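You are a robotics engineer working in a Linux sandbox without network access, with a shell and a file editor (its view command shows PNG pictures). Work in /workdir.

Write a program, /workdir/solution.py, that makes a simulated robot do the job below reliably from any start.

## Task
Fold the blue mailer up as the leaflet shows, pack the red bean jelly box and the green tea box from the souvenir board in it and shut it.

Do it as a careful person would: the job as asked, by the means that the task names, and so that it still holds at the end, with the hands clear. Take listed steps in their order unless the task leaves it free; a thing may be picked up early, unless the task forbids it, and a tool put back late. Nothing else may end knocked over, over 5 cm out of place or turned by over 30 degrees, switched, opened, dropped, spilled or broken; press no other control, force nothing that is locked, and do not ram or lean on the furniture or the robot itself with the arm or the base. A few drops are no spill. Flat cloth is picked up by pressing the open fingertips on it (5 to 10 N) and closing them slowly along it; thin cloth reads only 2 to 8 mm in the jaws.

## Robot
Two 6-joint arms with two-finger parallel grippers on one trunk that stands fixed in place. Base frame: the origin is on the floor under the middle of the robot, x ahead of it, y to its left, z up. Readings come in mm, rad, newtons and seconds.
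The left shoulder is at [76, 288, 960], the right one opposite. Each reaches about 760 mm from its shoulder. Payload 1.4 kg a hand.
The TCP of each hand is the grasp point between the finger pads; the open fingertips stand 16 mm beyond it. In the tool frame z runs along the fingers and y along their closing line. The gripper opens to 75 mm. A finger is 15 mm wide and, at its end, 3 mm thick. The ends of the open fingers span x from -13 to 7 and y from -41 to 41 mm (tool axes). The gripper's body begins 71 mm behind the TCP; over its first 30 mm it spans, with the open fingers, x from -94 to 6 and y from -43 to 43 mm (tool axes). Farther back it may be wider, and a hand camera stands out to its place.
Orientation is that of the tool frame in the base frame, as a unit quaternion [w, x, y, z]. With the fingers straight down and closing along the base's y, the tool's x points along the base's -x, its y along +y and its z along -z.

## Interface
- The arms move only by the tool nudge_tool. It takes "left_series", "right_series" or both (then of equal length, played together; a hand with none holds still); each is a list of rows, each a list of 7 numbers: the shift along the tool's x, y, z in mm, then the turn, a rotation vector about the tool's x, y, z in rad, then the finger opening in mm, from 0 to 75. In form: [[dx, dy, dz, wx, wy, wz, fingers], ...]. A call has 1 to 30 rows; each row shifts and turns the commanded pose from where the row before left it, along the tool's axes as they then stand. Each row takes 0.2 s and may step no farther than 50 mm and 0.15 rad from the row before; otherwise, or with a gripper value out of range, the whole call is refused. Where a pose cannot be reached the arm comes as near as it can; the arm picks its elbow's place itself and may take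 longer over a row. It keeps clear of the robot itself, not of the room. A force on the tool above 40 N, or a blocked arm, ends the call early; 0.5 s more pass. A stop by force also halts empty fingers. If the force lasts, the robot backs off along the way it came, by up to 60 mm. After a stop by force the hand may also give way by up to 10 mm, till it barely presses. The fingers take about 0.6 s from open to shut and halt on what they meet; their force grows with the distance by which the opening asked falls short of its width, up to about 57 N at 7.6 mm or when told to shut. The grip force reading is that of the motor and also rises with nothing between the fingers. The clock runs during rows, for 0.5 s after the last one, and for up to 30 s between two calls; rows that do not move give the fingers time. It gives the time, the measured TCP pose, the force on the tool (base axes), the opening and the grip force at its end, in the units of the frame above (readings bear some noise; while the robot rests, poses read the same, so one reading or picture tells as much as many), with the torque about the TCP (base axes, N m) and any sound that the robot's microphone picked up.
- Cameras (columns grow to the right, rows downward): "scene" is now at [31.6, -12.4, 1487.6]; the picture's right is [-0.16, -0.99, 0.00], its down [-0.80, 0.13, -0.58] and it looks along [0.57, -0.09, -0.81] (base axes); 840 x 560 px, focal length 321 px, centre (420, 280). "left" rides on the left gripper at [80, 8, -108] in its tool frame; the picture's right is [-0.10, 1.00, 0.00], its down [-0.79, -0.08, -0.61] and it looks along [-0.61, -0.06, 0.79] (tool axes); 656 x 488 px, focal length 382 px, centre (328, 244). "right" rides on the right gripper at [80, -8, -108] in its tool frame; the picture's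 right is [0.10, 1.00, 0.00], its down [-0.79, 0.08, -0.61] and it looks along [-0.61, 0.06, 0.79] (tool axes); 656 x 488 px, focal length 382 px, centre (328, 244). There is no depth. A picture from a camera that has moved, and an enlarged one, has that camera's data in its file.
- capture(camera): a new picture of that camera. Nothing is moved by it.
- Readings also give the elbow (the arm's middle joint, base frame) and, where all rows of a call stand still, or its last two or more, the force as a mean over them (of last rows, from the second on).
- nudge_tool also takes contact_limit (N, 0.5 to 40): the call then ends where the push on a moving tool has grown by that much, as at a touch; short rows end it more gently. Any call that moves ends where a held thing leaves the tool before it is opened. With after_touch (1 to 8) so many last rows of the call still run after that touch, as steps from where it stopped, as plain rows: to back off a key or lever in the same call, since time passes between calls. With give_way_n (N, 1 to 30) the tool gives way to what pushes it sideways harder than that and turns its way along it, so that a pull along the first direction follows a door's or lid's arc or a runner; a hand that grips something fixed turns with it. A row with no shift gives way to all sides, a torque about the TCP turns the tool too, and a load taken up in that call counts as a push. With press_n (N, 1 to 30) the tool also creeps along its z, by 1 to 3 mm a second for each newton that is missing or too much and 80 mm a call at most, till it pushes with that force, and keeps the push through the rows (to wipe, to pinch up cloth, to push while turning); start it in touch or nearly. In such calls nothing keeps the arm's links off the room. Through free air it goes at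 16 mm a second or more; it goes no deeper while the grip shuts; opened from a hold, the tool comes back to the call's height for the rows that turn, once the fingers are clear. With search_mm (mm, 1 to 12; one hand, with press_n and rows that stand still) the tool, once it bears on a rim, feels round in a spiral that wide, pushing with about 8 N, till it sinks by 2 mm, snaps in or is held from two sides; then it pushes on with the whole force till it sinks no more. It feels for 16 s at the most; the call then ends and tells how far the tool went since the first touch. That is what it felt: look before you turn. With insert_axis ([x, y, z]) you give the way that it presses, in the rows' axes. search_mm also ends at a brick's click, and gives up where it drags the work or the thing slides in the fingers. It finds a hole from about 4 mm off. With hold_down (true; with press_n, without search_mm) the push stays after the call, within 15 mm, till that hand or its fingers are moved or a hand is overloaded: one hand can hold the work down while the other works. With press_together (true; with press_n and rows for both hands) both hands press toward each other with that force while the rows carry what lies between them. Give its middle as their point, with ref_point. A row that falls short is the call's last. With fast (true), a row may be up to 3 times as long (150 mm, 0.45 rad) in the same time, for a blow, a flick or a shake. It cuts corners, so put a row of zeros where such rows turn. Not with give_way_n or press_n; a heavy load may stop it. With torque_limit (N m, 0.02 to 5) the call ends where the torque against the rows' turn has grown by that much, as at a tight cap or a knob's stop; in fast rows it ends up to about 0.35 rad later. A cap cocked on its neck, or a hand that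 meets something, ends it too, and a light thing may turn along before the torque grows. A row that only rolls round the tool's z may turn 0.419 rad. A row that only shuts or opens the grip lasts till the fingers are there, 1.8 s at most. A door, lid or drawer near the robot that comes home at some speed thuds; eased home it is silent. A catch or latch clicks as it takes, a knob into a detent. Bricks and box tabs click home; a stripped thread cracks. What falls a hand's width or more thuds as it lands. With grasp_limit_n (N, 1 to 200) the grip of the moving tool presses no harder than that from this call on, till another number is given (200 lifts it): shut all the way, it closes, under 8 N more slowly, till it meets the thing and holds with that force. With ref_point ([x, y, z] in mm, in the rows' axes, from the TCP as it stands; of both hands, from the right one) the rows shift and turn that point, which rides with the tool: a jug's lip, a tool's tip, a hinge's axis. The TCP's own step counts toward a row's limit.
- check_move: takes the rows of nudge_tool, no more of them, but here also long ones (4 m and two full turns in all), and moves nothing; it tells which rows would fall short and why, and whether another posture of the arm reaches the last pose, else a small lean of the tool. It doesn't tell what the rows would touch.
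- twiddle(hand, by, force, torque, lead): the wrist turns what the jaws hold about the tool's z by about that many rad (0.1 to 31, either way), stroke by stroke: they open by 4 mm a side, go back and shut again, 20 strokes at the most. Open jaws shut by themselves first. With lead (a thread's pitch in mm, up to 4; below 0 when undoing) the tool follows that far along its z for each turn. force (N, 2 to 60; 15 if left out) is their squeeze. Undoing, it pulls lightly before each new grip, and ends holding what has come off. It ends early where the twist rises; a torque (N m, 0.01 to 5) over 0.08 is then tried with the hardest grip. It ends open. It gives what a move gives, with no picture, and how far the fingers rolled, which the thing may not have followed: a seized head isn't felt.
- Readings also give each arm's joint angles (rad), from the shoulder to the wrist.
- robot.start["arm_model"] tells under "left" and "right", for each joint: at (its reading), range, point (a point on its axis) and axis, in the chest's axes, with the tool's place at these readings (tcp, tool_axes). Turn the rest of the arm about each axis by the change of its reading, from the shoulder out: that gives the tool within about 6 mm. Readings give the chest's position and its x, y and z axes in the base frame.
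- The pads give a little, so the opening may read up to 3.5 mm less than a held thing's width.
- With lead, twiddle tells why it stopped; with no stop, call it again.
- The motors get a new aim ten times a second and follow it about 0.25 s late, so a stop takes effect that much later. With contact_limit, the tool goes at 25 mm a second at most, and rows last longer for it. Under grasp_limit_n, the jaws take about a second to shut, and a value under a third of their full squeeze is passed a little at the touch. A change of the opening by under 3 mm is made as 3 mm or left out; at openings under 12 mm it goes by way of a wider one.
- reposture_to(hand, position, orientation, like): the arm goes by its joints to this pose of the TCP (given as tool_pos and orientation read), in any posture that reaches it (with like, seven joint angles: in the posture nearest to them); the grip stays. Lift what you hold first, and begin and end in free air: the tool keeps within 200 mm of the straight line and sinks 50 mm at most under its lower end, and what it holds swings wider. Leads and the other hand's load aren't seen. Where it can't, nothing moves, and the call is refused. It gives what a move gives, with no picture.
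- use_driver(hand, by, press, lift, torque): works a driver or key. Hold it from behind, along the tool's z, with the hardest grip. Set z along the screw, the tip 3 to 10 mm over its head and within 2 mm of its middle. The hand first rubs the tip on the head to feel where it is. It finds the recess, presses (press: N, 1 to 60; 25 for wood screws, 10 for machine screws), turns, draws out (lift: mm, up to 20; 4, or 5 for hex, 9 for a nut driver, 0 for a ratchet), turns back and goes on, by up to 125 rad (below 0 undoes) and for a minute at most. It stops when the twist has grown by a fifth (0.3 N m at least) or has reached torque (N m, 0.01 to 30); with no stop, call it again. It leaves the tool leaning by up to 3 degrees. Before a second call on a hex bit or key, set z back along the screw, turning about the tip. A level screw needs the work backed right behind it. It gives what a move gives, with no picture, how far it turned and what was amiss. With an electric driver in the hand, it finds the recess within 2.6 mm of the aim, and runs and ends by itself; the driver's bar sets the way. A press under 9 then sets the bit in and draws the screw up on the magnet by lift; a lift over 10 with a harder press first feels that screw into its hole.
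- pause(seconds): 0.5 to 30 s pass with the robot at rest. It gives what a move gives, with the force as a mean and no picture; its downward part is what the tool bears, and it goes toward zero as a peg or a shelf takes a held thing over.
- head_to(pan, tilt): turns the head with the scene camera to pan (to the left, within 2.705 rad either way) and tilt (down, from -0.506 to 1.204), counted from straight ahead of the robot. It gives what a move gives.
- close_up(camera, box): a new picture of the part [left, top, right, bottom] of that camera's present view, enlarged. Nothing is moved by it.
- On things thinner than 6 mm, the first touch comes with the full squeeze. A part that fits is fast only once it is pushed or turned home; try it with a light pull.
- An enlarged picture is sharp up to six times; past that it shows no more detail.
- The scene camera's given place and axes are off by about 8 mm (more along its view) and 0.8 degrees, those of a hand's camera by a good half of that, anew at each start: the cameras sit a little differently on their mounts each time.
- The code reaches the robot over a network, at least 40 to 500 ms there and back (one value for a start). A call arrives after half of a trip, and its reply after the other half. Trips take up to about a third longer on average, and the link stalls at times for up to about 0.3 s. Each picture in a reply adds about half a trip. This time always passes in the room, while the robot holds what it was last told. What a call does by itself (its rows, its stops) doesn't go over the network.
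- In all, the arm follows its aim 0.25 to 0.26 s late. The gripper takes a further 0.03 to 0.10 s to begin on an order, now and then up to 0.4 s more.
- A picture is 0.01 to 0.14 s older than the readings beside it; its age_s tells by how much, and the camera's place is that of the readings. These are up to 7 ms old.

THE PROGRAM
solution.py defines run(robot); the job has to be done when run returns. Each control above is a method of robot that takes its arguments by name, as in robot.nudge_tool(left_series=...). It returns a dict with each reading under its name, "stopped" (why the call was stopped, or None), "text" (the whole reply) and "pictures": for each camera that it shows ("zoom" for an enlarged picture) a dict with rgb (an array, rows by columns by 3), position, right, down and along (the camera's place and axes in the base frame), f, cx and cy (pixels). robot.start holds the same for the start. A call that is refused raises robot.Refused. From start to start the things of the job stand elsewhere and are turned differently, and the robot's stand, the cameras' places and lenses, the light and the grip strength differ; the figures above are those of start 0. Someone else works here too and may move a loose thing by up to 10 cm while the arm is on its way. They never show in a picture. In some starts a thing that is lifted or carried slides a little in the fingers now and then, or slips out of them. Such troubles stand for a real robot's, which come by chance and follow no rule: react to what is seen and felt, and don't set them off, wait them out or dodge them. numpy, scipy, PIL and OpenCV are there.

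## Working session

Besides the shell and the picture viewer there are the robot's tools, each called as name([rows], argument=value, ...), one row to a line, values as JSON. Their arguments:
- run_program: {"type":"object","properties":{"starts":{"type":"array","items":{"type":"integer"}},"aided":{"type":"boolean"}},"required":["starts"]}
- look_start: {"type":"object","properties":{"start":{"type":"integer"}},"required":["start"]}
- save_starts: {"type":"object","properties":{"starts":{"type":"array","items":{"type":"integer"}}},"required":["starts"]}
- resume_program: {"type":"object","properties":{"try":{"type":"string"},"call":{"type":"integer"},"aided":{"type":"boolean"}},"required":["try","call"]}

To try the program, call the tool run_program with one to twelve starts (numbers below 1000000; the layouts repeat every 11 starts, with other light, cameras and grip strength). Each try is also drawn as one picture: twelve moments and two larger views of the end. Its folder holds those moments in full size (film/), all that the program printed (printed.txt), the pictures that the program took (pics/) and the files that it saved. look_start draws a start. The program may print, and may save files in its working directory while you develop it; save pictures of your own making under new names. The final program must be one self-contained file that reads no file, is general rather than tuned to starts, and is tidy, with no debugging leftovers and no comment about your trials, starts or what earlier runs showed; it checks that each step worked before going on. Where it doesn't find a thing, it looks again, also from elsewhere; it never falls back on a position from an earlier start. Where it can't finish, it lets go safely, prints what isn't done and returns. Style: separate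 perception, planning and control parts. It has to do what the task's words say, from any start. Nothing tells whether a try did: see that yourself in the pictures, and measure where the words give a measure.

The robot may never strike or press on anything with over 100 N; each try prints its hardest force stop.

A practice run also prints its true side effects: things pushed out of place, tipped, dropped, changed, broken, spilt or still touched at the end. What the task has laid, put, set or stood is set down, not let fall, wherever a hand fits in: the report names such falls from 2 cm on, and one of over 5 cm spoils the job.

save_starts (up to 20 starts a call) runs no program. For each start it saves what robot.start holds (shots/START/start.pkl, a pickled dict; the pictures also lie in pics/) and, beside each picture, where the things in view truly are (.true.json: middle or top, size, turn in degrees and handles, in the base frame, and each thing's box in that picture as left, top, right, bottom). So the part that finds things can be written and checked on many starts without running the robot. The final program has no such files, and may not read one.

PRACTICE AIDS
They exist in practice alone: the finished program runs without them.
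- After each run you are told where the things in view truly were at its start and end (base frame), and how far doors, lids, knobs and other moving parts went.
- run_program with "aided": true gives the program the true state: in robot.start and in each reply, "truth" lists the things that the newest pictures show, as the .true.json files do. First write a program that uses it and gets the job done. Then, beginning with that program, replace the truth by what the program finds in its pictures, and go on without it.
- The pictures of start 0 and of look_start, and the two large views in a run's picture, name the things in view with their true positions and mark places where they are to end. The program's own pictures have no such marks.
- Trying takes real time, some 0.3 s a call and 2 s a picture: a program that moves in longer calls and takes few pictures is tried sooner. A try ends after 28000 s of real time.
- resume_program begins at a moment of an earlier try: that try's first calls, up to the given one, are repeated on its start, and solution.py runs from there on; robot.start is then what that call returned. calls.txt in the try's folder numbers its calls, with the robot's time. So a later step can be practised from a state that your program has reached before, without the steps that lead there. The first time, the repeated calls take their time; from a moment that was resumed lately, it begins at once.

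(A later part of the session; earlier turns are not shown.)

```bash
cd /workdir && cat src/10_geometry.py src/20_mailer.py src/30_arm.py
```

```text
import math
import re
from collections import namedtuple
from functools import lru_cache

import cv2
import numpy as np
from scipy.spatial import cKDTree
from scipy.spatial.transform import Rotation

# ---------------------------------------------------------------------------
# Geometry (millimetres; angles in degrees unless they are joint angles)
# ---------------------------------------------------------------------------
X, Y, Z = np.eye(3)
HANDS = ("left", "right")


class Trouble(Exception):
    """A step cannot be done."""


def unit(v):
    v = np.asarray(v, float)
    return v / math.sqrt(v @ v)


def cross(a, b):
    return np.array([a[1] * b[2] - a[2] * b[1], a[2] * b[0] - a[0] * b[2], a[0] * b[1] - a[1] * b[0]])


def from_rotvec(v):
    return cv2.Rodrigues(np.asarray(v, float))[0]


def to_rotvec(R):
    return Rotation.from_matrix(R).as_rotvec()


def turn(axis, degrees):
    return from_rotvec(unit(axis) * math.radians(degrees))


def axes_from(z, x=None, y=None):
    """Axes with the given z whose x (or y) is nearest to the given direction."""
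    z = unit(z)
    if x is None:
        x = cross(y, z)
    x = unit(x - z * np.dot(x, z))
    return np.column_stack([x, cross(z, x), z])


class Frame:
    """A rigid placement: origin p and axes R."""

    def __init__(self, p=(0, 0, 0), R=np.eye(3)):
        self.p, self.R = np.asarray(p, float), R

    def __call__(self, points):
        return np.asarray(points, float) @ self.R.T + self.p

    def __matmul__(self, other):
        return Frame(self(other.p), self.R @ other.R)

    def local(self, points):
        return (np.asarray(points, float) - self.p) @ self.R

    def inverse(self):
        return Frame(-self.p @ self.R, self.R.T)

    def shifted(self, by):
        return Frame(self.p + by, self.R)

    def turned(self, R, about):
        return Frame(about + R @ (self.p - about), R @ self.R)

    def towards(self, other, share):
        return Frame(self.p + (other.p - self.p) * share, self.R @ from_rotvec(to_rotvec(self.R.T @ other.R) * share))


def placed(point, R, at):
    """The frame with axes R whose own point `at` lies on `point`."""
    return Frame(np.asarray(point, float) - R @ np.asarray(at, float), R)


# ---------------------------------------------------------------------------
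# The mailer's cut. Its frame: origin on the table under the middle of the
# floor panel, y towards the lid. Side +1 is the right one (x > 0).
# ---------------------------------------------------------------------------
CARD = 3.0
SPRING = 13.0
SIDES = (1, -1)
SUFFIX = {1: "R", -1: "L"}
Panel = namedtuple("Panel", "parent hinge outward outline")
Card = namedtuple("Card", "points sheets")          # the mailer as an obstacle: points on it, and its panels' frames


def _cut():
    def mirrored(points):
        return [(-x, y) for x, y in points][::-1]

    corner = [(56 + 22 * math.cos(a), 269 + 22 * math.sin(a)) for a in np.linspace(0, math.pi / 2, 5)]
    notch = [(-11 * math.cos(a), -122 + 11 * math.sin(a)) for a in np.linspace(0, math.pi, 7)]
    ear = [(90.5, 60), (139, 60), (142.7, 64), (142.7, 104), (118, 118), (90.5, 120)]
    wing = [(83, 125), (93, 127), (103, 131.5), (113, 139.5), (124, 151.5), (138.4, 171), (138.4, 206), (83, 225.5)]
    cut = {
        "floor": Panel(None, (0, 0), (0, 1), [(-93.4, -56.5), (93.4, -56.5), (93.4, 56.5), (-93.4, 56.5)]),
        "front": Panel("floor", (0, -56.5), (0, -1), [(-90.5, -122), *notch, (90.5, -122), (90.5, -56.5), (-90.5, -56.5)]),
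        "back": Panel("floor", (0, 56.5), (0, 1), [(-90.5, 56.5), (90.5, 56.5), (90.5, 122), (-90.5, 122)]),
        "lid": Panel("back", (0, 121.5), (0, 1), [(-83, 122), (83, 122), (83, 232.3), (-83, 232.3)]),
        "tuck": Panel("lid", (0, 231), (0, 1), [(-78, 232.3), (78, 232.3), *corner, *mirrored(corner)]),
    }
    for side in SIDES:
        s = SUFFIX[side]
        for name, parent, (x, y), outline in (
                ("fear", "front", (89.7, -84), [(x, -y) for x, y in ear][::-1]),
                ("bear", "back", (89.7, 84), ear),
                ("outer", "floor", (93.4, 0), [(93.4, -58), (159, -58), (159, 58), (93.4, 58)]),
                ("top", "outer" + s, (158.2, 0), [(159, -54.2), (164.9, -54), (164.9, 54), (159, 54.2)]),
                ("inner", "top" + s, (164.9, 0), [(164.9, -54), (228.5, -51.2), (228.5, 51.2), (164.9, 54)]),
                ("wing", "lid", (82, 188), wing)):
            cut[name + s] = Panel(parent, (side * x, y), (side, 0), outline if side > 0 else mirrored(outline))
    return cut


PANELS = _cut()
NAMES = list(PANELS)
LENGTH = {name: max(np.subtract(panel.outline, panel.hinge) @ panel.outward) for name, panel in PANELS.items()}
SLOTS = [[(side * 86.4 + dx, y + dy) for dx, dy in ((-2.3, -12), (-2.3, 12), (2.3, 12), (2.3, -12))]
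         for side in SIDES for y in (30, -30)]


def inside(outline, points):
    a = np.asarray(outline, float)[:, None]
    b = np.roll(a, -1, 0)
    x, y = points[None, :, 0], points[None, :, 1]
    crossing = (b[..., 0] - a[..., 0]) * (y - a[..., 1]) / (b[..., 1] - a[..., 1] + 1e-12) + a[..., 0]
    return (((a[..., 1] > y) != (b[..., 1] > y)) & (x < crossing)).sum(0) % 2 == 1


def _edge_samples(step=5.0):
    """Rows of: panel, x, y, outward normal x, y, whether another panel joins there."""
    rows = []
    for k, (name, panel) in enumerate(PANELS.items()):
        for ring in [panel.outline] + (SLOTS if name == "floor" else []):
            for a, b in zip(np.array(ring), np.roll(ring, -1, 0)):
                count = max(1, round(np.linalg.norm(b - a) / step))
                normal = unit([b[1] - a[1], a[0] - b[0]])
                points = a + np.outer((np.arange(count) + 0.5) / count, b - a)
                joined = np.any([inside(p.outline, points + 0.8 * normal) for p in PANELS.values()], 0)
                rows += [(k, *p, *normal, j and ring is panel.outline) for p, j in zip(points, joined)]
    return np.array(rows)


EDGES = _edge_samples()


def _surface_samples(step=14.0):
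    samples = {}
    for k, (name, panel) in enumerate(PANELS.items()):
        low, high = np.min(panel.outline, 0), np.max(panel.outline, 0)
        grid = np.mgrid[low[0] + step:high[0] - 5:step, low[1] + step:high[1] - 5:step].reshape(2, -1).T
        points = np.vstack([grid[inside(panel.outline, grid)], EDGES[EDGES[:, 0] == k, 1:3][::2]])
        samples[name] = np.c_[points, np.zeros(len(points))]
    return samples


SURFACES = _surface_samples()


def rest_angle(top):
    """Where a crease comes to rest after it has been bent this far."""
    return 0.6 * (top - 13)


def strength(name):
    """The moment (N mm) under which a crease gives way; it has bent by SPRING degrees by then."""
    return 1.1 * np.ptp(np.array(PANELS[name].outline) @ np.abs(PANELS[name].outward[::-1]))


class Mailer:
    """The mailer as it stands: its frame and the angle of each crease (0 is flat)."""

    def __init__(self, frame, angles=None):
        self.frame = frame
        self.angles = {name: 0.0 for name in NAMES[1:]} | (angles or {})
        self.panels = {"floor": frame @ Frame([0, 0, CARD / 2])}      # a panel's own z is 0 inside the card
        for name in NAMES[1:]:
            parent, hinge, outward, _ = PANELS[name]
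            R = turn([outward[1], -outward[0], 0], self.angles[name])
            self.panels[name] = self.panels[parent] @ Frame().turned(R, np.array([*hinge, 0]))

    def bent(self, angles):
        return Mailer(self.frame, self.angles | angles)

    def loaded(self, name, point, force):
        """The shape while a force on a panel strains the free creases that carry it."""
        angles = {}
        while (name := PANELS[name].parent) != "floor":
            crease = self.crease(name)
            if name == "lid" or self.angles["outerL"] < 80 and self.angles["outerR"] < 80:
                angles[name] = self.angles[name] + SPRING * cross(point - crease.p, force) @ crease.R[:, 0] / strength(name)
        return self.bent(angles)

    def moved(self, frame):
        return Mailer(frame, self.angles)

    def card(self, without=()):
        sheets = {name: frame for name, frame in self.panels.items() if name not in without}
        return Card(np.vstack([frame(SURFACES[name]) for name, frame in sheets.items()]), sheets)

    def crease(self, name):
        """A crease's frame: its panel turns about x, and lies along y while it is flat."""
        parent, hinge, outward, _ = PANELS[name]
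        return self.panels[parent] @ Frame([*hinge, 0], axes_from(Z, y=np.array([*outward, 0.0])))

    def around(self, name, along, radius, angle, under=0.0):
        """The point at a radius and angle from a crease, `along` it, and `under` a panel standing at that angle."""
        return self.crease(name)(np.multiply.outer(along, X) + turn(X, angle) @ [0, radius, -under])


# ---------------------------------------------------------------------------
# Arm model
# ---------------------------------------------------------------------------
class Arm:
    """Kinematics of one arm, as read and as it truly stands.

    Joints: azimuth, shoulder, elbow, wrist pitch, wrist yaw, roll (rad).
    """

    LINKS = (20.0, 264.0, 252.3, 73.9)
    FOREARM_BEND = -0.2401
    WRIST_TO_TCP = np.array([44.1, 0, 166.3])
    LOW = np.array([-2.5, -1.53, 0.27, -1.53, -1.53, -2.05])
    HIGH = np.array([2.5, 2.05, 3.05, 1.53, 1.53, 2.05])
    STIFFNESS = np.array([80, 80, 80, 30, 15, 15.0])               # N m / rad
    FRICTION = np.radians([0.22, 0.72, 0.6, 0.42, 0.44, 0.4])      # how far a joint trails its command
    BACKLASH = np.radians([0.14, 0.02, 0.01, 0.02, 0.02, 0.08])
    FLEX = np.radians([0, 0.06, 0.05, 0.45, 0.7, 0])               # per N m of weight
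    # Spread of the errors: joint zeros, foot shift, foot tilt, camera shift, camera turn.
    ERROR_SPREAD = np.r_[np.radians([1, 1.5, 1.5, 3, 2, 2]), 8, 5, 5, np.radians([0.6, 0.8]),
                         5, 4, 6, np.radians([0.4, 0.4, 0.3])]
    # Balls that cover the links, as blends of shoulder, elbow, knuckle, wrist and wrist motor.
    BALLS = np.maximum(0, 1 - np.abs(np.r_[0.3, 0.55, 0.8, np.linspace(1, 2, 6), 2.5, 3, 3.5, 4][:, None] - np.arange(5)))
    UPPER_ARM = slice(0, 4)
    LOWER_ARM = slice(5, None)
    BALL_RADIUS = 35.0

    def __init__(self, hand):
        self.hand = hand
        self.side = 1 if hand == "left" else -1
        self.foot = np.array([60.0, 300 * self.side, 960])
        self.set_errors(np.zeros(len(self.ERROR_SPREAD)))

    def set_errors(self, errors):
        self.errors = errors
        self.misplaced = Frame().turned(from_rotvec([errors[9], errors[10], 0]), self.foot).shifted(errors[6:9])

    def joints(self, reply):
        j, s = reply[self.hand + "_joint angles"], self.side
        return np.array([-s * j[0], j[1], j[3], j[4], s * (j[5] - math.pi / 2), -s * j[6]])

    def chain(self, q):
        """The tool's frame, and a point on each joint's axis with that axis."""
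        out = np.array([math.cos(q[0]), math.sin(q[0]), 0])
        across = np.array([-out[1], out[0], 0])

        def way(angle):
            return math.cos(angle) * Z + math.sin(angle) * out

        pitch = q[1] + q[2] + q[3]
        shoulder = self.foot + self.LINKS[0] * out
        elbow = shoulder + self.LINKS[1] * way(q[1])
        knuckle = elbow + self.LINKS[2] * way(q[1] + q[2] + self.FOREARM_BEND)
        wrist = knuckle + self.LINKS[3] * way(pitch)
        normal = way(pitch - math.pi / 2)
        z = way(pitch) * math.cos(q[4]) + across * math.sin(q[4])
        x = -normal * math.cos(q[5]) - cross(z, normal) * math.sin(q[5])
        R = np.column_stack([x, cross(z, x), z])
        return (Frame(wrist + R @ self.WRIST_TO_TCP, R), np.array([self.foot, shoulder, elbow, knuckle, wrist, wrist]),
                np.array([Z, across, across, across, normal, z]))

    def read_pose(self, q):
        return self.chain(q)[0]

    def postures(self, p, R):
        """For true tool poses: joint readings, their margin to the limits (below 0: out of reach), the balls."""
        l0, l1, l2, l3 = self.LINKS
        R = self.misplaced.R.T @ R
        w = self.misplaced.local(p) - R @ self.WRIST_TO_TCP - self.foot
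        azimuth = np.arctan2(w[:, 1], w[:, 0])
        out = np.c_[np.cos(azimuth), np.sin(azimuth), np.zeros(len(w))]
        x, y, z = R.transpose(2, 0, 1)
        yaw = np.arcsin(np.clip(z[:, 1] * out[:, 0] - z[:, 0] * out[:, 1], -1, 1))
        pitch = (np.arctan2((z * out).sum(1), z[:, 2]) + 0.5) % (2 * math.pi) - 0.5
        r, h = np.hypot(w[:, 0], w[:, 1]) - l0 - l3 * np.sin(pitch), w[:, 2] - l3 * np.cos(pitch)
        span = np.hypot(r, h)
        bend = np.arccos(np.clip((span * span - l1 * l1 - l2 * l2) / (2 * l1 * l2), -1, 1))
        shoulder = np.arctan2(r, h) - np.arctan2(l2 * np.sin(bend), l1 + l2 * np.cos(bend))
        elbow = bend - self.FOREARM_BEND

        def upright(ahead, up):
            return out * ahead[:, None] + Z * up[:, None]

        normal = upright(-np.cos(pitch), np.sin(pitch))
        roll = np.arctan2((normal * y).sum(1), -(normal * x).sum(1))
        q = np.c_[azimuth, shoulder, elbow, pitch - shoulder - elbow, yaw, roll] - self.errors[:6]
        margin = np.minimum(np.minimum(q - self.LOW, self.HIGH - q).min(1), (l1 + l2 - 2 - span) / 60)
        corners = [l0 * out, upright(l0 + l1 * np.sin(shoulder), l1 * np.cos(shoulder)), upright(l0 + r, h), w, w + 66 * normal]
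        return q, margin, self.misplaced(self.foot + self.BALLS @ np.stack(corners, 1))

    def weight_torques(self, q):
        tool, points, axes = self.chain(q)
        masses = ((1, 1.2, (points[1] + points[2]) / 2), (2, 1.0, (points[2] + points[3]) / 2),
                  (3, 0.45, (points[3] + points[4]) / 2), (4, 0.4, points[4]), (5, 0.7, points[4] + 70 * tool.R[:, 2]))
        torques = np.zeros(6)
        for last, kg, centre in masses:
            lever = centre - points
            torques[:last + 1] += (9.81e-3 * kg * (lever[:, 0] * axes[:, 1] - lever[:, 1] * axes[:, 0]))[:last + 1]
        return torques

    def push_torques(self, q, force, at):
        """Joint torques (N m) with which the tool's point `at` exerts this force."""
        tool, points, axes = self.chain(q)
        return np.cross(axes, tool(at) - points) @ force / 1000

    def give(self, q, heading):
        """How far the links stand from the motors' readings; heading is each joint's last way of moving."""
        return self.FLEX * self.weight_torques(q) - self.BACKLASH * heading

    def true_pose(self, q, give=0):
        return self.misplaced @ self.read_pose(q + self.errors[:6] + give)

    def true_camera(self, q, give, mount):
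        e = self.errors
        return self.true_pose(q, give) @ Frame(mount.p + e[11:14], from_rotvec(e[14:17]) @ mount.R)

    def solve(self, pose):
        """Joint readings at which the tool truly stands at a pose, and their margin to the limits."""
        q, margin = (part[0] for part in self.postures(pose.p[None], pose.R[None])[:2])
        return q - self.FLEX * self.weight_torques(q), margin

    def led_pose(self, pose, force, at):
        """Where the command stands while the tool, at this pose, exerts a force."""
        q = self.solve(pose)[0]
        return self.true_pose(q + self.push_torques(q, force, at) / self.STIFFNESS)


# The gripper in the tool's frame. Sections of a finger: distance from its tip, least x, thickness.
TIP = np.array([0, 0, 16.0])
BALL = np.array([0, 0, 12.0])        # middle of the shut fingertips, which poke like a ball of about 4 mm radius
FINGER = np.array([(0, -6, 2.5), (30, -33, 7.5), (58, -58, 20), (74, -94, 29), (87, -94, 29)])
FINGER_EDGE = 6.5
FINGER_LINES = np.array([(x, side, z) for side in SIDES for x, z in ((3, 13), (3, -60), (-3, 13), (-66, -58))], float)
BLOCKS = np.array([[(-94, -47, -100), (7, 47, -71)], [(-74, -30, -195), (-14, 30, -100)],
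                   [(-14, -12, -135), (70, 12, -105)], [(66, -22, -140), (100, 22, -102)]], float)


def hand_hulls(opening):
    """Corners of the gripper's convex pieces."""
    fingers = [np.array([(x, side * (opening / 2 + y), TIP[2] - back) for back, least, thick in pair
                         for y in (0, thick) for x in (least, FINGER_EDGE)])
               for side in SIDES for pair in zip(FINGER, FINGER[1:])]
    return fingers + [np.array([(x, y, z) for z in block[:, 2] for y in block[:, 1] for x in block[:, 0]])
                      for block in BLOCKS]


def hand_distance(points, opening):
    """About how far points (in the tool's frame) lie outside the gripper."""
    def outside(*excess):
        return np.sqrt(sum(np.maximum(e, 0) ** 2 for e in excess)) + np.minimum(np.maximum.reduce(excess), 0)

    x, y, z = points[..., 0], np.abs(points[..., 1]), points[..., 2]
    back, across = TIP[2] - z, y - opening / 2
    least, thick = (np.interp(back, FINGER[:, 0], FINGER[:, k]) for k in (1, 2))
    distance = outside(np.maximum(x - FINGER_EDGE, 0.74 * (least - x)), np.maximum(-across, across - thick),
                       np.maximum(-back, back - FINGER[-1, 0]))
    for low, high in BLOCKS:
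        distance = np.minimum(distance, outside(np.maximum(low[0] - x, x - high[0]), y - high[1],
                                                np.maximum(low[2] - z, z - high[2])))
    return distance
```

```bash
cd /workdir && cat src/40_vision.py src/45_planning.py
```

```text
# ---------------------------------------------------------------------------
# Perception
# ---------------------------------------------------------------------------
class Picture:
    def __init__(self, shot):
        self.rgb = cv2.GaussianBlur(shot["rgb"].astype(np.float32), (0, 0), 0.8)
        axes = Rotation.from_matrix(np.column_stack([shot["right"], shot["down"], shot["along"]])).as_matrix()
        self.camera = Frame(shot["position"], axes)
        self.f = shot["f"]
        self.centre = np.array([shot["cx"], shot["cy"]]) - 0.5
        self.hidden = np.zeros(self.rgb.shape[:2], np.uint8)

    def project(self, points, camera=None):
        d = (camera or self.camera).local(points)
        return self.centre + self.f * d[..., :2] / np.maximum(d[..., 2:], 1)

    def shows(self, uv):
        h, w = self.hidden.shape
        within = (uv[..., 0] > 1) & (uv[..., 0] < w - 2) & (uv[..., 1] > 1) & (uv[..., 1] < h - 2)
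        return within & (sample(self.hidden, uv) == 0)

    def hide(self, hulls, grow):
        mask = np.zeros_like(self.hidden)
        for hull in hulls:
            if self.camera.local(hull)[:, 2].max() > 1:
                cv2.fillConvexPoly(mask, cv2.convexHull(self.project(hull).round().astype(np.int32)), 255)
        self.hidden |= cv2.dilate(mask, np.ones((2 * grow + 1, 2 * grow + 1), np.uint8))


def sample(image, uv):
    flat = uv.reshape(len(uv), -1, 2).astype(np.float32)
    values = cv2.remap(image, flat, None, cv2.INTER_LINEAR, borderMode=cv2.BORDER_REPLICATE)
    return values.reshape(uv.shape[:-1] + image.shape[2:])


def blueness(rgb):
    return (rgb[..., 2] - rgb[..., 0]) / (rgb[..., 2] + rgb[..., 0] + 20)


def find_edges(picture, uv, normals, reach, level):
    """How far along each normal (pixels) the blue card ends, and where such an end was found."""
    s = np.arange(-reach - 4, reach + 2.01, 0.5)
    lines = uv[:, None] + normals[:, None] * s[None, :, None]
    rgb, seen = sample(picture.rgb, lines), picture.shows(lines)
    blue, total = rgb[..., 2] - rgb[..., 0], rgb[..., 2] + rgb[..., 0] + 20
    step = blue[:, 6:-6] - blue[:, 10:-2]
    drop = step / total[:, :-12]
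    good = (blue[:, :-12] / total[:, :-12] > level - 0.12) & seen[:, :-12] & seen[:, 12:] & seen[:, 8:-4] & (drop > 0.04)
    good[:, 1:-1] &= (step[:, 1:-1] >= step[:, :-2]) & (step[:, 1:-1] >= step[:, 2:])
    good[:, [0, -1]] = False
    s = s[8:-4]
    best = np.clip(np.argmax(good * np.minimum(drop, 0.12) * (1 - 0.6 * np.abs(s) / reach), 1), 1, len(s) - 2)
    rows = np.arange(len(best))
    a, b, c = step[rows, best - 1], step[rows, best], step[rows, best + 1]
    return s[best] + 0.25 * np.clip((a - c) / np.minimum(a - 2 * b + c, -1e-6), -2, 2), good[rows, best]


def nudged(camera, x):
    """The camera shifted by x[:3] and turned by x[3:] / 300 about a point as far ahead as its fingertips."""
    return camera.turned(from_rotvec(x[3:] / 300), camera([0, 0, 130])).shifted(x[:3])


def nudge_between(a, b):
    return np.r_[b([0, 0, 130]) - a([0, 0, 130]), 300 * to_rotvec(b.R @ a.R.T)]


def register_blank(picture, camera, reaches, spread):
    """Fits the camera's frame (given in the mailer's) to the flat blank's outline.

    Returns that frame, the information matrix of the fit and the share of the visible outline that was found.
    """
    edges = EDGES[EDGES[:, 5] == 0]
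    points = np.c_[edges[:, 1:3], np.full(len(edges), CARD)]
    outward = np.c_[edges[:, 3:5], np.zeros(len(edges))]
    grid = picture.project([(x, y, CARD) for x in range(-80, 81, 10) for y in range(-110, 220, 10)], camera)
    grid = grid[picture.shows(grid)]
    if len(grid) < 20:
        return camera, np.zeros((6, 6)), 0
    level = np.median(blueness(sample(picture.rgb, grid)))
    prior = np.diag(1 / np.repeat(spread, 3) ** 2)
    x = np.zeros(6)
    for reach in reaches:
        now = nudged(camera, x)
        uv = picture.project(points, now)
        along = picture.project(points + np.cross(Z, outward), now) - uv
        normals = along[:, ::-1] * [-1, 1] / (np.linalg.norm(along, axis=1, keepdims=True) + 1e-9)
        normals *= np.sign(((picture.project(points + outward, now) - uv) * normals).sum(1, keepdims=True))
        offset, found = find_edges(picture, uv, normals, reach, level)
        visible = picture.shows(uv) & (now.local(points)[:, 2] > 30)
        found &= now.local(points)[:, 2] > 30
        target = (uv + normals * offset[:, None])[found]

        def misfit(x):
            return ((picture.project(points[found], nudged(camera, x)) - target) * normals[found]).sum(1)

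        for _ in range(3):
            r = misfit(x)
            J = np.array([(misfit(x + 0.1 * d) - r) / 0.1 for d in np.eye(6)]).T
            weight = (1 + (4 * r / reach) ** 2) ** -1.5 / (3 * (reach / 4) ** 2)
            information = J.T @ (J * weight[:, None])
            x -= np.linalg.solve(information + prior, J.T @ (weight * r) + prior @ x)
    return nudged(camera, x), information, (np.abs(r) < 1.5).sum() / max(visible.sum(), 40)


Sighting = namedtuple("Sighting", "hand q give mount camera information")


def gauss_newton(misfit, x, rounds):
    for _ in range(rounds):
        r = misfit(x)
        J = np.array([(misfit(x + 0.01 * d) - r) / 0.01 for d in np.eye(len(x))]).T
        x = x - np.linalg.solve(J.T @ J, J.T @ r)
    return x


def calibrate(arms, sightings, guess, spread):
    """Finds both arms' errors and the blank's frame from hand pictures of the blank; returns that frame."""
    count = len(Arm.ERROR_SPREAD)
    weights = [np.linalg.cholesky(np.linalg.inv(np.linalg.inv(s.information + 1e-4 * np.eye(6)) + 0.3 * np.eye(6))).T
               for s in sightings]

    def apply(u):
        for k, arm in enumerate(arms.values()):
            arm.set_errors(u[4 + k * count:4 + (k + 1) * count] * Arm.ERROR_SPREAD)
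        return Frame(guess.p + u[:3] * spread[:3], turn(Z, u[3] * spread[3]) @ guess.R)

    def misfit(u):
        into_blank = apply(u).inverse()
        parts = [w @ nudge_between(s.camera, into_blank @ arms[s.hand].true_camera(s.q, s.give, s.mount))
                 for s, w in zip(sightings, weights)]
        return np.concatenate([r / (1 + r @ r / 40) ** 0.25 for r in parts] + [u])

    start = np.concatenate([np.zeros(4)] + [arm.errors / Arm.ERROR_SPREAD for arm in arms.values()])
    return apply(gauss_newton(misfit, start, 3))


# ---------------------------------------------------------------------------
# Planning: poses and ways that the arms reach without touching what they should not
# ---------------------------------------------------------------------------
RANDOM = np.random.default_rng(0)
NO_PUSH = np.zeros(3)
NOTHING = np.zeros((0, 4))
BENCH_FRONT, BENCH_TOP = 165.0, 925.0           # the robot's own stand
FIELD_LOW, FIELD_HIGH, FIELD_STEP = np.array([-150, 0, -250]), np.array([155, 120, 70]), 2.5

# Where the tool should truly be, its opening, and the force that its point `at` should exert (None: as before).
Aim = namedtuple("Aim", "pose grip push at", defaults=(None, None, None, None))
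# The tool's point `at` is to be on `point`, with one of the given axes; card: the mailer's points at that moment.
Stop = namedtuple("Stop", "point axes card grip push at", defaults=(0, NO_PUSH, TIP))
Route = namedtuple("Route", "cost hand aims hold", defaults=((),))       # hold: aims of the other hand


def _all_axes():
    axes = []
    for tilt in range(0, 91, 10):
        count = max(1, round(30 * math.sin(math.radians(tilt))))
        for azimuth in np.arange(count) * 360 / count:
            lean = turn(turn(Z, azimuth) @ X, tilt) @ axes_from(-Z, x=X)
            axes += [lean @ turn(Z, roll) for roll in range(0, 360, 20)]
    return np.array(axes)


ANY_AXES = _all_axes()


@lru_cache(maxsize=None)
def hand_field(opening):
    grid = np.stack(np.meshgrid(*(np.arange(a, b + 1, FIELD_STEP, dtype=np.float32) for a, b in zip(FIELD_LOW, FIELD_HIGH)),
                                indexing="ij"), -1)
    return hand_distance(grid, opening).astype(np.float32)


@lru_cache(maxsize=None)
def hand_skin(opening):
    shares = np.array([[1, 0], [0.5, 0.5], [0, 1]])
    return thinned(np.vstack([np.kron(np.kron(shares, shares), shares) @ hull for hull in hand_hulls(opening)]), 12)


def thinned(points, step):
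    return points[np.unique(np.floor(points / step), axis=0, return_index=True)[1]]


def swept(stops):
    """The card at all these stops at once."""
    return Card(thinned(np.vstack([stop.card.points for stop in stops]), 8), stops[0].card.sheets)


def balls(centres, radius):
    return np.c_[centres, np.full(len(centres), radius)]


def arm_solid(arm, aims):
    """Balls (x, y, z, radius) that stand for an arm, and for its command, at all these aims."""
    parts = [NOTHING]
    for aim in aims:
        for pose in [aim.pose] + ([arm.led_pose(aim.pose, aim.push, aim.at)] if np.any(aim.push) else []):
            parts += [balls(pose(hand_skin(round(aim.grip))), 0),
                      balls(arm.postures(pose.p[None], pose.R[None])[2][0], arm.BALL_RADIUS)]
    return thinned(np.vstack(parts), 14)


def hand_gaps(p, R, opening, points):
    """For each tool pose and point: its distance from the gripper, and how far it is behind the fingertips."""
    local = points.astype(np.float32) @ R.astype(np.float32) - (p[:, None] @ R).astype(np.float32)
    local[..., 1] = np.abs(local[..., 1])
    field = hand_field(5 * round(opening / 5))
    cell = [np.clip((local[..., k] - float(FIELD_LOW[k])) / FIELD_STEP + 0.5, 0, field.shape[k] - 1).astype(np.int32)
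            for k in range(3)]
    return field[tuple(cell)], float(TIP[2]) - local[..., 2]


class Room:
    """The table top and what stands on it beside the mailer."""

    def __init__(self, table):
        self.table = table
        self.things = NOTHING

    def strain(self, arm, p, R, opening, card, solid, berth=0.0, leeway=7):
        """Joint angles for tool poses, and a cost for nearing limits and obstacles (infinite where it won't do).

        The fingertips may touch the card and the table unless a berth is asked for.
        """
        q, margin, links = arm.postures(p, R)
        cost = np.where(margin > 0.06, (np.maximum(0, 0.25 - margin) / 0.1) ** 2, np.inf)
        cost += np.maximum(0, -arm.side * q[:, 0] - 0.7) ** 2

        def charge(shortfall):
            live = np.isfinite(cost)
            if live.any():
                short = np.maximum(shortfall(p[live], R[live], links[live]).reshape(live.sum(), -1).max(1), 0)
                cost[live] += np.where(short < leeway, (short / 2) ** 2, np.inf)

        def wanted(back):
            return np.maximum(np.clip(0.16 * (back - 25), -4, 10), berth or -4)

        def table(p, R, links):
            corners = np.vstack(hand_hulls(opening))
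            x, z = (p[:, k:k + 1] + R[:, k] @ corners.T for k in (0, 2))
            lower = links[:, arm.LOWER_ARM] - arm.BALL_RADIUS
            return np.c_[self.table + wanted(TIP[2] - corners[:, 2]) - z, np.minimum(BENCH_FRONT - x, BENCH_TOP - z),
                         self.table + 10 - lower[..., 2], np.minimum(BENCH_FRONT - lower[..., 0], BENCH_TOP - lower[..., 2]) + 18]

        def own_arm(p, R, links):
            return 55 - hand_distance((links[:, arm.UPPER_ARM] - p[:, None]) @ R, opening)

        def links_near(points, radius):
            tree = cKDTree(points)
            reach = arm.BALL_RADIUS + radius + 12
            return lambda p, R, links: reach - tree.query(links, distance_upper_bound=reach)[0]

        def near(points):
            return points[np.linalg.norm(points[:, :3] - p.mean(0), axis=1) < 270 + np.ptp(p, axis=0).max()]

        def hand_card(p, R, links):
            gap, back = hand_gaps(p, R, opening, near(card.points))
            return wanted(back) - gap

        def pierced(p, R, links):
            ends = p[:, None] + (FINGER_LINES + np.sign(FINGER_LINES) * Y * opening / 2) @ R.transpose(0, 2, 1)
            through = np.zeros(len(p), bool)
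            for name, frame in card.sheets.items():
                a, b = frame.local(ends).reshape(len(p), -1, 2, 3).transpose(2, 0, 1, 3)
                pose, line = np.nonzero(a[..., 2] * b[..., 2] < 0)
                a, b = a[pose, line], b[pose, line]
                through[pose[inside(PANELS[name].outline, a + (b - a) * a[:, 2:] / (a - b)[:, 2:])]] = True
            return through * 10.0

        def hand_solid(p, R, links):
            return 14 + near(solid)[:, 3] - hand_gaps(p, R, opening, near(solid)[:, :3])[0]

        solid = np.vstack([solid, self.things])
        checks = [table, own_arm, pierced, links_near(card.points, 0)] + [links_near(solid[solid[:, 3] == r, :3], r) for r in set(solid[:, 3])]
        for check in checks + [hand_card] * bool(len(near(card.points))) + [hand_solid] * bool(len(near(solid))):
            charge(check)
        return q, cost

    def route(self, arm, stops, solid=NOTHING):
        """Chooses the tool's axes at each stop so that the arm is strained and turned least."""
        layers = []
        for stop in stops:
            p = stop.point - (stop.axes @ stop.at[..., None])[..., 0]
            q, cost = self.strain(arm, p, stop.axes, stop.grip, stop.card, solid)
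            live = np.flatnonzero(np.isfinite(cost))
            q, cost, axes, before = q[live], cost[live], stop.axes[live], None
            if layers and len(live):
                q0, cost0, axes0 = layers[-1][:3]
                swing = np.degrees(np.arccos(np.clip((axes.reshape(-1, 9) @ axes0.reshape(-1, 9).T - 1) / 2, -1, 1)))
                total = cost0 + np.where((swing < 36) & (np.abs(q[:, 5:] - q0[:, 5]) < 1), (swing / 25) ** 2, np.inf)
                cost, before = cost + total.min(1), total.argmin(1)
            if not np.isfinite(cost).any():
                return Route(math.inf, arm.hand, [None] * len(layers))
            layers.append((q, cost, axes, p[live], np.broadcast_to(stop.at, p.shape)[live], before))
        aims, k = [], np.argmin(cost)
        for stop, (_, _, axes, p, at, before) in zip(stops[::-1], layers[::-1]):
            aims.insert(0, Aim(Frame(p[k], axes[k]), stop.grip, stop.push, at[k]))
            k = None if before is None else before[k]
        return Route(float(cost.min()), arm.hand, aims)

    def held_route(self, arm, stops, cost, solid=NOTHING):
        """Like route, for a hand that keeps one of several holds throughout; each hold has a cost of its own."""
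        cost, places = np.array(cost, float), []
        for k, stop in enumerate(stops):
            places.append(stop.point - (stop.axes @ stop.at[..., None])[..., 0])
            cost[arm.postures(places[k], stop.axes)[1] <= 0.06] = np.inf
            if not np.isfinite(cost).any():
                return Route(math.inf, arm.hand, [None] * k)
        for k, (stop, p) in enumerate(zip(stops, places)):
            live = np.isfinite(cost)
            cost[live] += self.strain(arm, p[live], stop.axes[live], stop.grip, stop.card, solid)[1]
            if not np.isfinite(cost).any():
                return Route(math.inf, arm.hand, [None] * (100 + k))
        k = np.argmin(cost)
        return Route(float(cost[k]), arm.hand, [Aim(Frame(p[k], stop.axes[k]), stop.grip, stop.push, stop.at[k])
                                                for stop, p in zip(stops, places)])

    def press(self, arm, point, force, card, solid):
        """The route on which the shut fingertips press down on a point, as hard as the arm's command may lead."""
        p = point - ANY_AXES @ BALL
        q, cost = self.strain(arm, p, ANY_AXES, 0, card, solid)
        tries = [(k, share) for k in np.argsort(cost + ANY_AXES[:, 2, 2])[:40] for share in (1, 0.8, 0.6) if np.isfinite(cost[k])]
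        if not tries:
            return Route(math.inf, arm.hand, [])
        aims = [Aim(Frame(p[k], ANY_AXES[k]), 0, -Z * force * share, BALL) for k, share in tries]
        led = [arm.led_pose(aim.pose, aim.push, BALL) for aim in aims]
        cost = np.array([cost[k] + 15 * (1 - share) + 0.3 * ANY_AXES[k, 2, 2] for k, share in tries])
        cost += Room(0).strain(arm, np.array([a.p for a in led]), np.array([a.R for a in led]), 0, Card(card.points[:0], {}), solid)[1] / 4
        return Route(float(cost.min()), arm.hand, [aims[np.argmin(cost)]])

    def standoff(self, arm, pose, opening, card, solid):
        """A pose in free air from which a straight move leads to this one."""
        back = -pose.R[:, 2]
        ways = [unit(a * back + b * Z + side) for a, b in ((1, 0), (1, 1), (0, 1), (0.2, 0.2))
                for side in [NO_PUSH] + [turn(Z, k * 45) @ X * 0.6 for k in range(8)]]
        shifts = np.array([way * length for length in (30, 50, 75, 12) for way in ways] + [NO_PUSH])
        R = np.repeat(pose.R[None], len(shifts), 0)
        cost = np.arange(len(shifts)) / 50
        for share, berth in zip(np.arange(1, 9) / 8, (0, 2, 4, 6, 7, 8, 8, 16)):
            cost += np.minimum(self.strain(arm, pose.p + shifts * share, R, opening, card, solid, berth, 50)[1], 1000)
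        return pose.shifted(shifts[np.argmin(cost)])

    def way(self, arm, start, end, opening, card, solid):
        """Poses between which the joints can go straight from one pose to another through free air."""
        ends = [arm.postures(pose.p[None], pose.R[None])[0][0] for pose in (start, end)]
        scale = np.array([450, 450, 400, 250, 180, 120])
        cramped = np.minimum(self.strain(arm, np.array([start.p, end.p]), np.array([start.R, end.R]), opening, card, solid, 12, 30)[1], 60)

        def length(a, b):
            return np.linalg.norm((a - b) * scale, axis=-1)

        def free_share(a, b, berth):
            qs = np.linspace(a, b, 3 + int(length(a, b) / 16))[1:-1]
            poses = [arm.true_pose(q) for q in qs]
            p, R = np.array([pose.p for pose in poses]), np.array([pose.R for pose in poses])
            from_ends = np.array([length(qs, q) for q in ends])
            midway = from_ends.min(0) > 70
            allowed = 10 + cramped @ np.clip(1.5 - from_ends / 80, 0, 1)
            blocked = np.zeros(len(qs), bool)
            for part, wanted in ((midway, berth), (~midway, 12)):
                if part.any():
                    blocked[part] = self.strain(arm, p[part], R[part], opening, card, solid, wanted, 30)[1] > allowed[part]
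            return np.argmax(blocked) / (len(qs) + 1) if blocked.any() else 1

        trees = [[[q]] for q in ends]          # two trees of branches grow towards each other
        for k in range(700):
            berth = 28 if k < 120 else 14
            mine, theirs = trees[k % 2], trees[1 - k % 2]
            branch = mine[0]
            if k:
                pose = arm.true_pose(mine[RANDOM.integers(len(mine))][-1] if k > 30 else branch[0])
                pose = pose.shifted(Z * RANDOM.uniform(0, 130) - pose.R[:, 2] * RANDOM.uniform(0, 90))
                q = arm.postures(pose.p[None], pose.R[None])[0][0] + RANDOM.normal(0, min(15 + k, 110), 6) / scale
                q = np.clip(q + (theirs[0][0] - q) * RANDOM.uniform() ** 2, arm.LOW + 0.2, arm.HIGH - 0.2)
                branch = min(mine, key=lambda branch: length(branch[-1], q))
                share = free_share(branch[-1], q, berth) - 0.15
                if share * length(branch[-1], q) < 20:
                    continue
                branch = branch + [branch[-1] + (q - branch[-1]) * share]
                mine.append(branch)
            other = min(theirs, key=lambda other: length(other[-1], branch[-1]))
            if free_share(branch[-1], other[-1], berth) == 1:
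                way = (branch + other[::-1])[::1 if k % 2 == 0 else -1]
                for i in range(len(way) - 2, 0, -1):
                    if free_share(way[i - 1], way[i + 1], berth) == 1:
                        del way[i]
                return [arm.true_pose(q) for q in way[1:-1]] + [end]
        raise Trouble("the %s arm has no free way" % arm.hand)
```

```bash
cd /workdir && cat src/50_control.py src/60_hands.py src/65_eyes.py
```

```text
# ---------------------------------------------------------------------------
# Control
# ---------------------------------------------------------------------------
class Drive:
    """Turns aims of one hand into rows, leading each soft joint by its friction and by the wanted push."""

    def __init__(self, arm, reply):
        self.arm = arm
        self.grip = float(np.clip(reply[arm.hand + "_grip_width"], 0, 75))
        self.anchor(reply)

    def anchor(self, reply):
        self.q = self.arm.joints(reply)
        self.command = self.q.copy()
        self.heading = np.zeros(6)
        self.trim = np.zeros(6)
        self.push, self.at = NO_PUSH, TIP

    @property
    def pose(self):
        return self.arm.true_pose(self.q, self.arm.give(self.q, 0))

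    def lead(self, q, grip, push, at):
        """The joint command under which the arm comes to q and exerts the push."""
        arm = self.arm
        self.heading = np.clip(self.heading + (q - self.q) / 0.002, -1, 1)
        self.q, self.grip, self.push, self.at = q, grip, push, at
        return q + (arm.FRICTION + arm.BACKLASH) * self.heading + self.trim + arm.push_torques(q, push, at) / arm.STIFFNESS

    def rows_needed(self, command):
        step = self.arm.read_pose(self.command).inverse() @ self.arm.read_pose(command)
        return max(1, math.ceil(np.linalg.norm(step.p) / 46), math.ceil(np.linalg.norm(to_rotvec(step.R)) / 0.14))

    def rows_to(self, command, count):
        poses = [self.arm.read_pose(q) for q in np.linspace(self.command, command, count + 1)]
        self.command = command
        steps = [a.inverse() @ b for a, b in zip(poses, poses[1:])]
        return [[*step.p, *to_rotvec(step.R), self.grip] for step in steps]


class Body:
    """Moves the arms to true poses and keeps the latest readings."""

    def __init__(self, robot):
        self.robot = robot
        self.reply = robot.start
        self.arms = {hand: Arm(hand) for hand in HANDS}
        self.drives = {hand: Drive(self.arms[hand], robot.start) for hand in HANDS}

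    def note(self, reply):
        if "left_joint angles" in reply:
            self.reply = reply
        return reply

    def joints(self, hand):
        return self.arms[hand].joints(self.reply)

    def give(self, hand):
        q = self.joints(hand)
        return self.arms[hand].give(q, np.tanh((self.drives[hand].command - q) / 0.003))

    def pose(self, hand):
        return self.arms[hand].true_pose(self.joints(hand), self.give(hand))

    def opening(self, hand):
        return self.reply[hand + "_grip_width"]

    def _solve(self, hand, pose):
        q, margin = self.arms[hand].solve(pose)
        if margin < 0.01:
            raise Trouble("a pose is out of the %s arm's reach" % hand)
        return q

    def _track(self, aims, step, by_joints):
        """Per hand, the joint angles, opening and push of each row; the hands pass their aims together."""
        state = {hand: Aim(d.pose, d.grip, d.push, d.at) for hand, d in self.drives.items() if hand in aims}
        track = {hand: [] for hand in aims}
        for k in range(max(map(len, aims.values()))):
            legs = {}
            for hand, old in state.items():
                new = aims[hand][min(k, len(aims[hand]) - 1)]
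                state[hand] = Aim(*(a if b is None else b for a, b in zip(old, new)))
                legs[hand] = (old, state[hand])
            ends = {hand: [self.arms[hand].solve(a.pose)[0], self._solve(hand, b.pose)] for hand, (a, b) in legs.items()}
            count = 1
            for hand, (a, b) in legs.items():
                length = max(np.linalg.norm(b.pose.p - a.pose.p), 300 * np.linalg.norm(to_rotvec(a.pose.R.T @ b.pose.R)))
                if by_joints:
                    way = [self.arms[hand].read_pose(q) for q in np.linspace(*ends[hand], 9)]
                    length = 8 * max(max(np.linalg.norm(u.p - v.p), 300 * np.linalg.norm(to_rotvec(u.R.T @ v.R)))
                                     for u, v in zip(way, way[1:]))
                count = max(count, math.ceil(length / step), math.ceil(np.linalg.norm(np.subtract(b.push, a.push)) / 4))
            for share in np.arange(1, count + 1) / count:
                for hand, (a, b) in legs.items():
                    q0, q1 = ends[hand]
                    q = q0 + (q1 - q0) * share if by_joints else self._solve(hand, a.pose.towards(b.pose, share))
                    track[hand].append((q, b.grip, a.push + np.subtract(b.push, a.push) * share, b.at))
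        return track

    def _play(self, track, **options):
        """Sends the track in calls. A call that ends because the card left the jaws goes on from there."""
        done, total = 0, max(map(len, track.values()))
        while done < total:
            rows, origins = {hand: [] for hand in track}, []
            while done < total and len(origins) < 26:
                commands = {hand: self.drives[hand].lead(*track[hand][done]) for hand in track}
                count = max(self.drives[hand].rows_needed(command) for hand, command in commands.items())
                for hand, command in commands.items():
                    rows[hand] += self.drives[hand].rows_to(command, count)
                origins += [done] * count
                done += 1
            reply = self.note(self.robot.nudge_tool(**{hand + "_series": rows[hand] for hand in rows}, **options))
            why = reply["stopped"] or "".join(str(reply[key]) for key in reply if "out of reach" in key)
            if why:
                for hand, drive in self.drives.items():
                    if hand not in track and drive.push.any():
                        track[hand] = [(drive.q, drive.grip, drive.push, drive.at)] * total
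                    drive.anchor(reply)
                row = re.search(r"row (\d+)", why)
                if "left the tool" not in why or not row:
                    raise Trouble("a move ended early: " + why)
                done = origins[min(int(row[1]), len(origins)) - 1]

    def move(self, aims, step=25, wait=0, by_joints=False, **options):
        """Takes each hand through its list of aims, at most `step` mm a row, then rests for `wait` rows."""
        track = self._track(aims, step, by_joints)
        self._play({hand: rows + rows[-1:] * wait for hand, rows in track.items()}, **options)

    def pause(self, seconds):
        self.note(self.robot.pause(seconds=seconds))

    def miss(self, hand):
        """How far the fingertips are from their aim."""
        return self.pose(hand)(TIP) - self.drives[hand].pose(TIP)

    def settle(self, hand, within=1.5, rounds=4):
        """In free air or against a light load, takes out what the joints still lack."""
        drive = self.drives[hand]
        for _ in range(rounds):
            if np.linalg.norm(self.miss(hand)) < within:
                break
            lack = drive.q + drive.arm.give(drive.q, 0) - self.joints(hand) - self.give(hand)
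            drive.heading = np.clip(drive.heading + np.clip(lack / 0.004, -0.7, 0.7), -1, 1)
            drive.trim = np.clip(drive.trim + 0.7 * lack, -0.04, 0.04)
            self._play({hand: [(drive.q, drive.grip, drive.push, drive.at)]})

    def follow(self, hand, aims, step=10, within=3):
        """Goes from aim to aim against a light load, and makes sure of each."""
        for aim in aims:
            self.move({hand: [aim]}, step=step)
            self.settle(hand, within, 2)
            if np.linalg.norm(self.miss(hand)) > within + 12:
                raise Trouble("the %s hand is held up" % hand)

    def relax(self, hand):
        """The hand stays where it is, and stops pushing."""
        drive = self.drives[hand]
        drive.q, drive.heading, drive.trim = self.joints(hand), np.zeros(6), np.zeros(6)
        self._play({hand: [(drive.q, drive.grip, NO_PUSH, drive.at)]})


OTHER = dict(zip(HANDS, HANDS[::-1]))


class Hands:
    """Takes the hands to and from their work round what is in the way."""

    def __init__(self, body, room):
        self.body, self.room = body, room

    def solid(self, hand):
        """The other arm as it stands."""
        drive = self.body.drives[OTHER[hand]]
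        return arm_solid(drive.arm, [Aim(drive.pose, drive.grip, drive.push, drive.at)])

    def travel(self, hand, pose, grip, mailer):
        drive = self.body.drives[hand]
        drive.trim = np.zeros(6)
        way = self.room.way(drive.arm, drive.pose, pose, min(grip, drive.grip), mailer.card(), self.solid(hand))
        first = drive.arm.true_pose((drive.q + drive.arm.solve(way[0])[0]) / 2, drive.arm.give(drive.q, 0))
        self.body.move({hand: [Aim(first, None, NO_PUSH)] + [Aim(pose, grip) for pose in way]}, step=35, by_joints=True)

    def standoff(self, hand, pose, grip, mailer):
        return self.room.standoff(self.body.arms[hand], pose, grip, mailer.card(), self.solid(hand))

    def reach(self, hand, aim, mailer, exactly=False):
        """Comes to an aim; the last bit is straight and slow."""
        off = self.standoff(hand, aim.pose, aim.grip, mailer)
        self.travel(hand, off, aim.grip, mailer)
        if exactly:
            self.body.move({hand: [Aim(aim.pose.towards(off, 0.25))]}, step=12)
            self.body.settle(hand)
        self.body.move({hand: [aim._replace(push=NO_PUSH), aim]}, step=4 if exactly else 10)

    def leave(self, hand, mailer):
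        drive = self.body.drives[hand]
        self.body.move({hand: [Aim(None, None, NO_PUSH), Aim(self.standoff(hand, drive.pose, drive.grip, mailer))]}, step=12)

    def park(self, hand, mailer):
        arm = self.body.arms[hand]
        pose = arm.true_pose(np.array([0.7 * arm.side, 0.1, 1.7, 1.2, 0, 0]))
        if np.linalg.norm(self.body.drives[hand].pose.p - pose.p) > 10:
            self.travel(hand, pose, self.body.drives[hand].grip, mailer)
class Eyes:
    """Takes pictures, each with its camera where it truly stands and the robot's own parts masked."""

    def __init__(self, body):
        self.body = body

    def hand_picture(self, hand):
        body = self.body
        picture = Picture(body.note(body.robot.capture(camera=hand))["pictures"][hand])
        w, x, y, z = body.reply[hand + "_orientation"]
        read = Frame(body.reply[hand + "_tool_pos"], Rotation.from_quat([x, y, z, w]).as_matrix())
        picture.mount = read.inverse() @ picture.camera
        picture.camera = body.arms[hand].true_camera(body.joints(hand), body.give(hand), picture.mount)
        picture.hide([body.pose(hand)(hull) for hull in hand_hulls(body.opening(hand))[:9]], 10)
        return picture


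def survey_poses(arm, room, mailer, solid, count=10):
    """Postures, as unlike as can be, in which a hand's camera sees the flat blank."""
    rng = np.random.default_rng(1)
    R = ANY_AXES[rng.integers(len(ANY_AXES), size=40000)]
    p = mailer.frame(rng.uniform([-220, -150, 70], [220, 170, 180], (len(R), 3)))
    eye, gaze = p + R @ [80, 0, -108], R @ [-0.35, 0, 0.93]
    seen = mailer.frame.local(eye + gaze * (room.table - eye[:, 2:]) / np.minimum(gaze[:, 2:], -0.01))
    good = (gaze[:, 2] < -0.5) & (np.abs(seen[:, 0]) < 120) & (np.abs(seen[:, 1] - 20) < 90)
    q, cost = room.strain(arm, p[good], R[good], 75, mailer.card(), solid, 45)
    q = q[(cost < 1.5) & (q[:, 2] < 2.45)]
    if len(q) < count:
        raise Trouble("the %s hand cannot look at the mailer" % arm.hand)
    chosen = [q[np.argmin(np.linalg.norm(q[:, 4:], axis=1))]]
    while len(chosen) < count:
        chosen.append(q[np.argmax(np.linalg.norm((q[:, None] - chosen) * [2, 2, 2, 1, 1, 0.6], axis=2).min(1))])
    tour = [chosen.pop(0)]
    while chosen:
        tour.append(chosen.pop(int(np.argmin(np.abs(np.array(chosen) - tour[-1]).max(1)))))
    return [arm.true_pose(q) for q in tour]


def survey(eyes, hands, mailer, spread):
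    """Calibrates both arms on the flat blank; returns the blank as the arms find it."""
    body, guess, sightings = eyes.body, mailer.frame, []
    for hand in sorted(HANDS, key=lambda hand: np.linalg.norm(body.arms[hand].foot - guess.p)):
        for pose in survey_poses(body.arms[hand], hands.room, mailer, hands.solid(hand)):
            if body.arms[hand].solve(pose)[1] < 0.07:
                continue
            hands.travel(hand, pose, 75, mailer)
            picture = eyes.hand_picture(hand)
            camera, information, share = register_blank(picture, mailer.frame.inverse() @ picture.camera,
                                                        (50, 40, 30, 20, 12, 8, 5, 3, 3), np.array([8.0, 15]))
            if share > 0.5:
                sightings.append(Sighting(hand, body.joints(hand), body.give(hand), picture.mount, camera, information))
                mailer = Mailer(calibrate(body.arms, sightings, guess, spread))
        if sum(sighting.hand == hand for sighting in sightings) < 4:
            raise Trouble("the %s hand's camera did not find the mailer" % hand)
        hands.park(hand, mailer)
    return mailer
```

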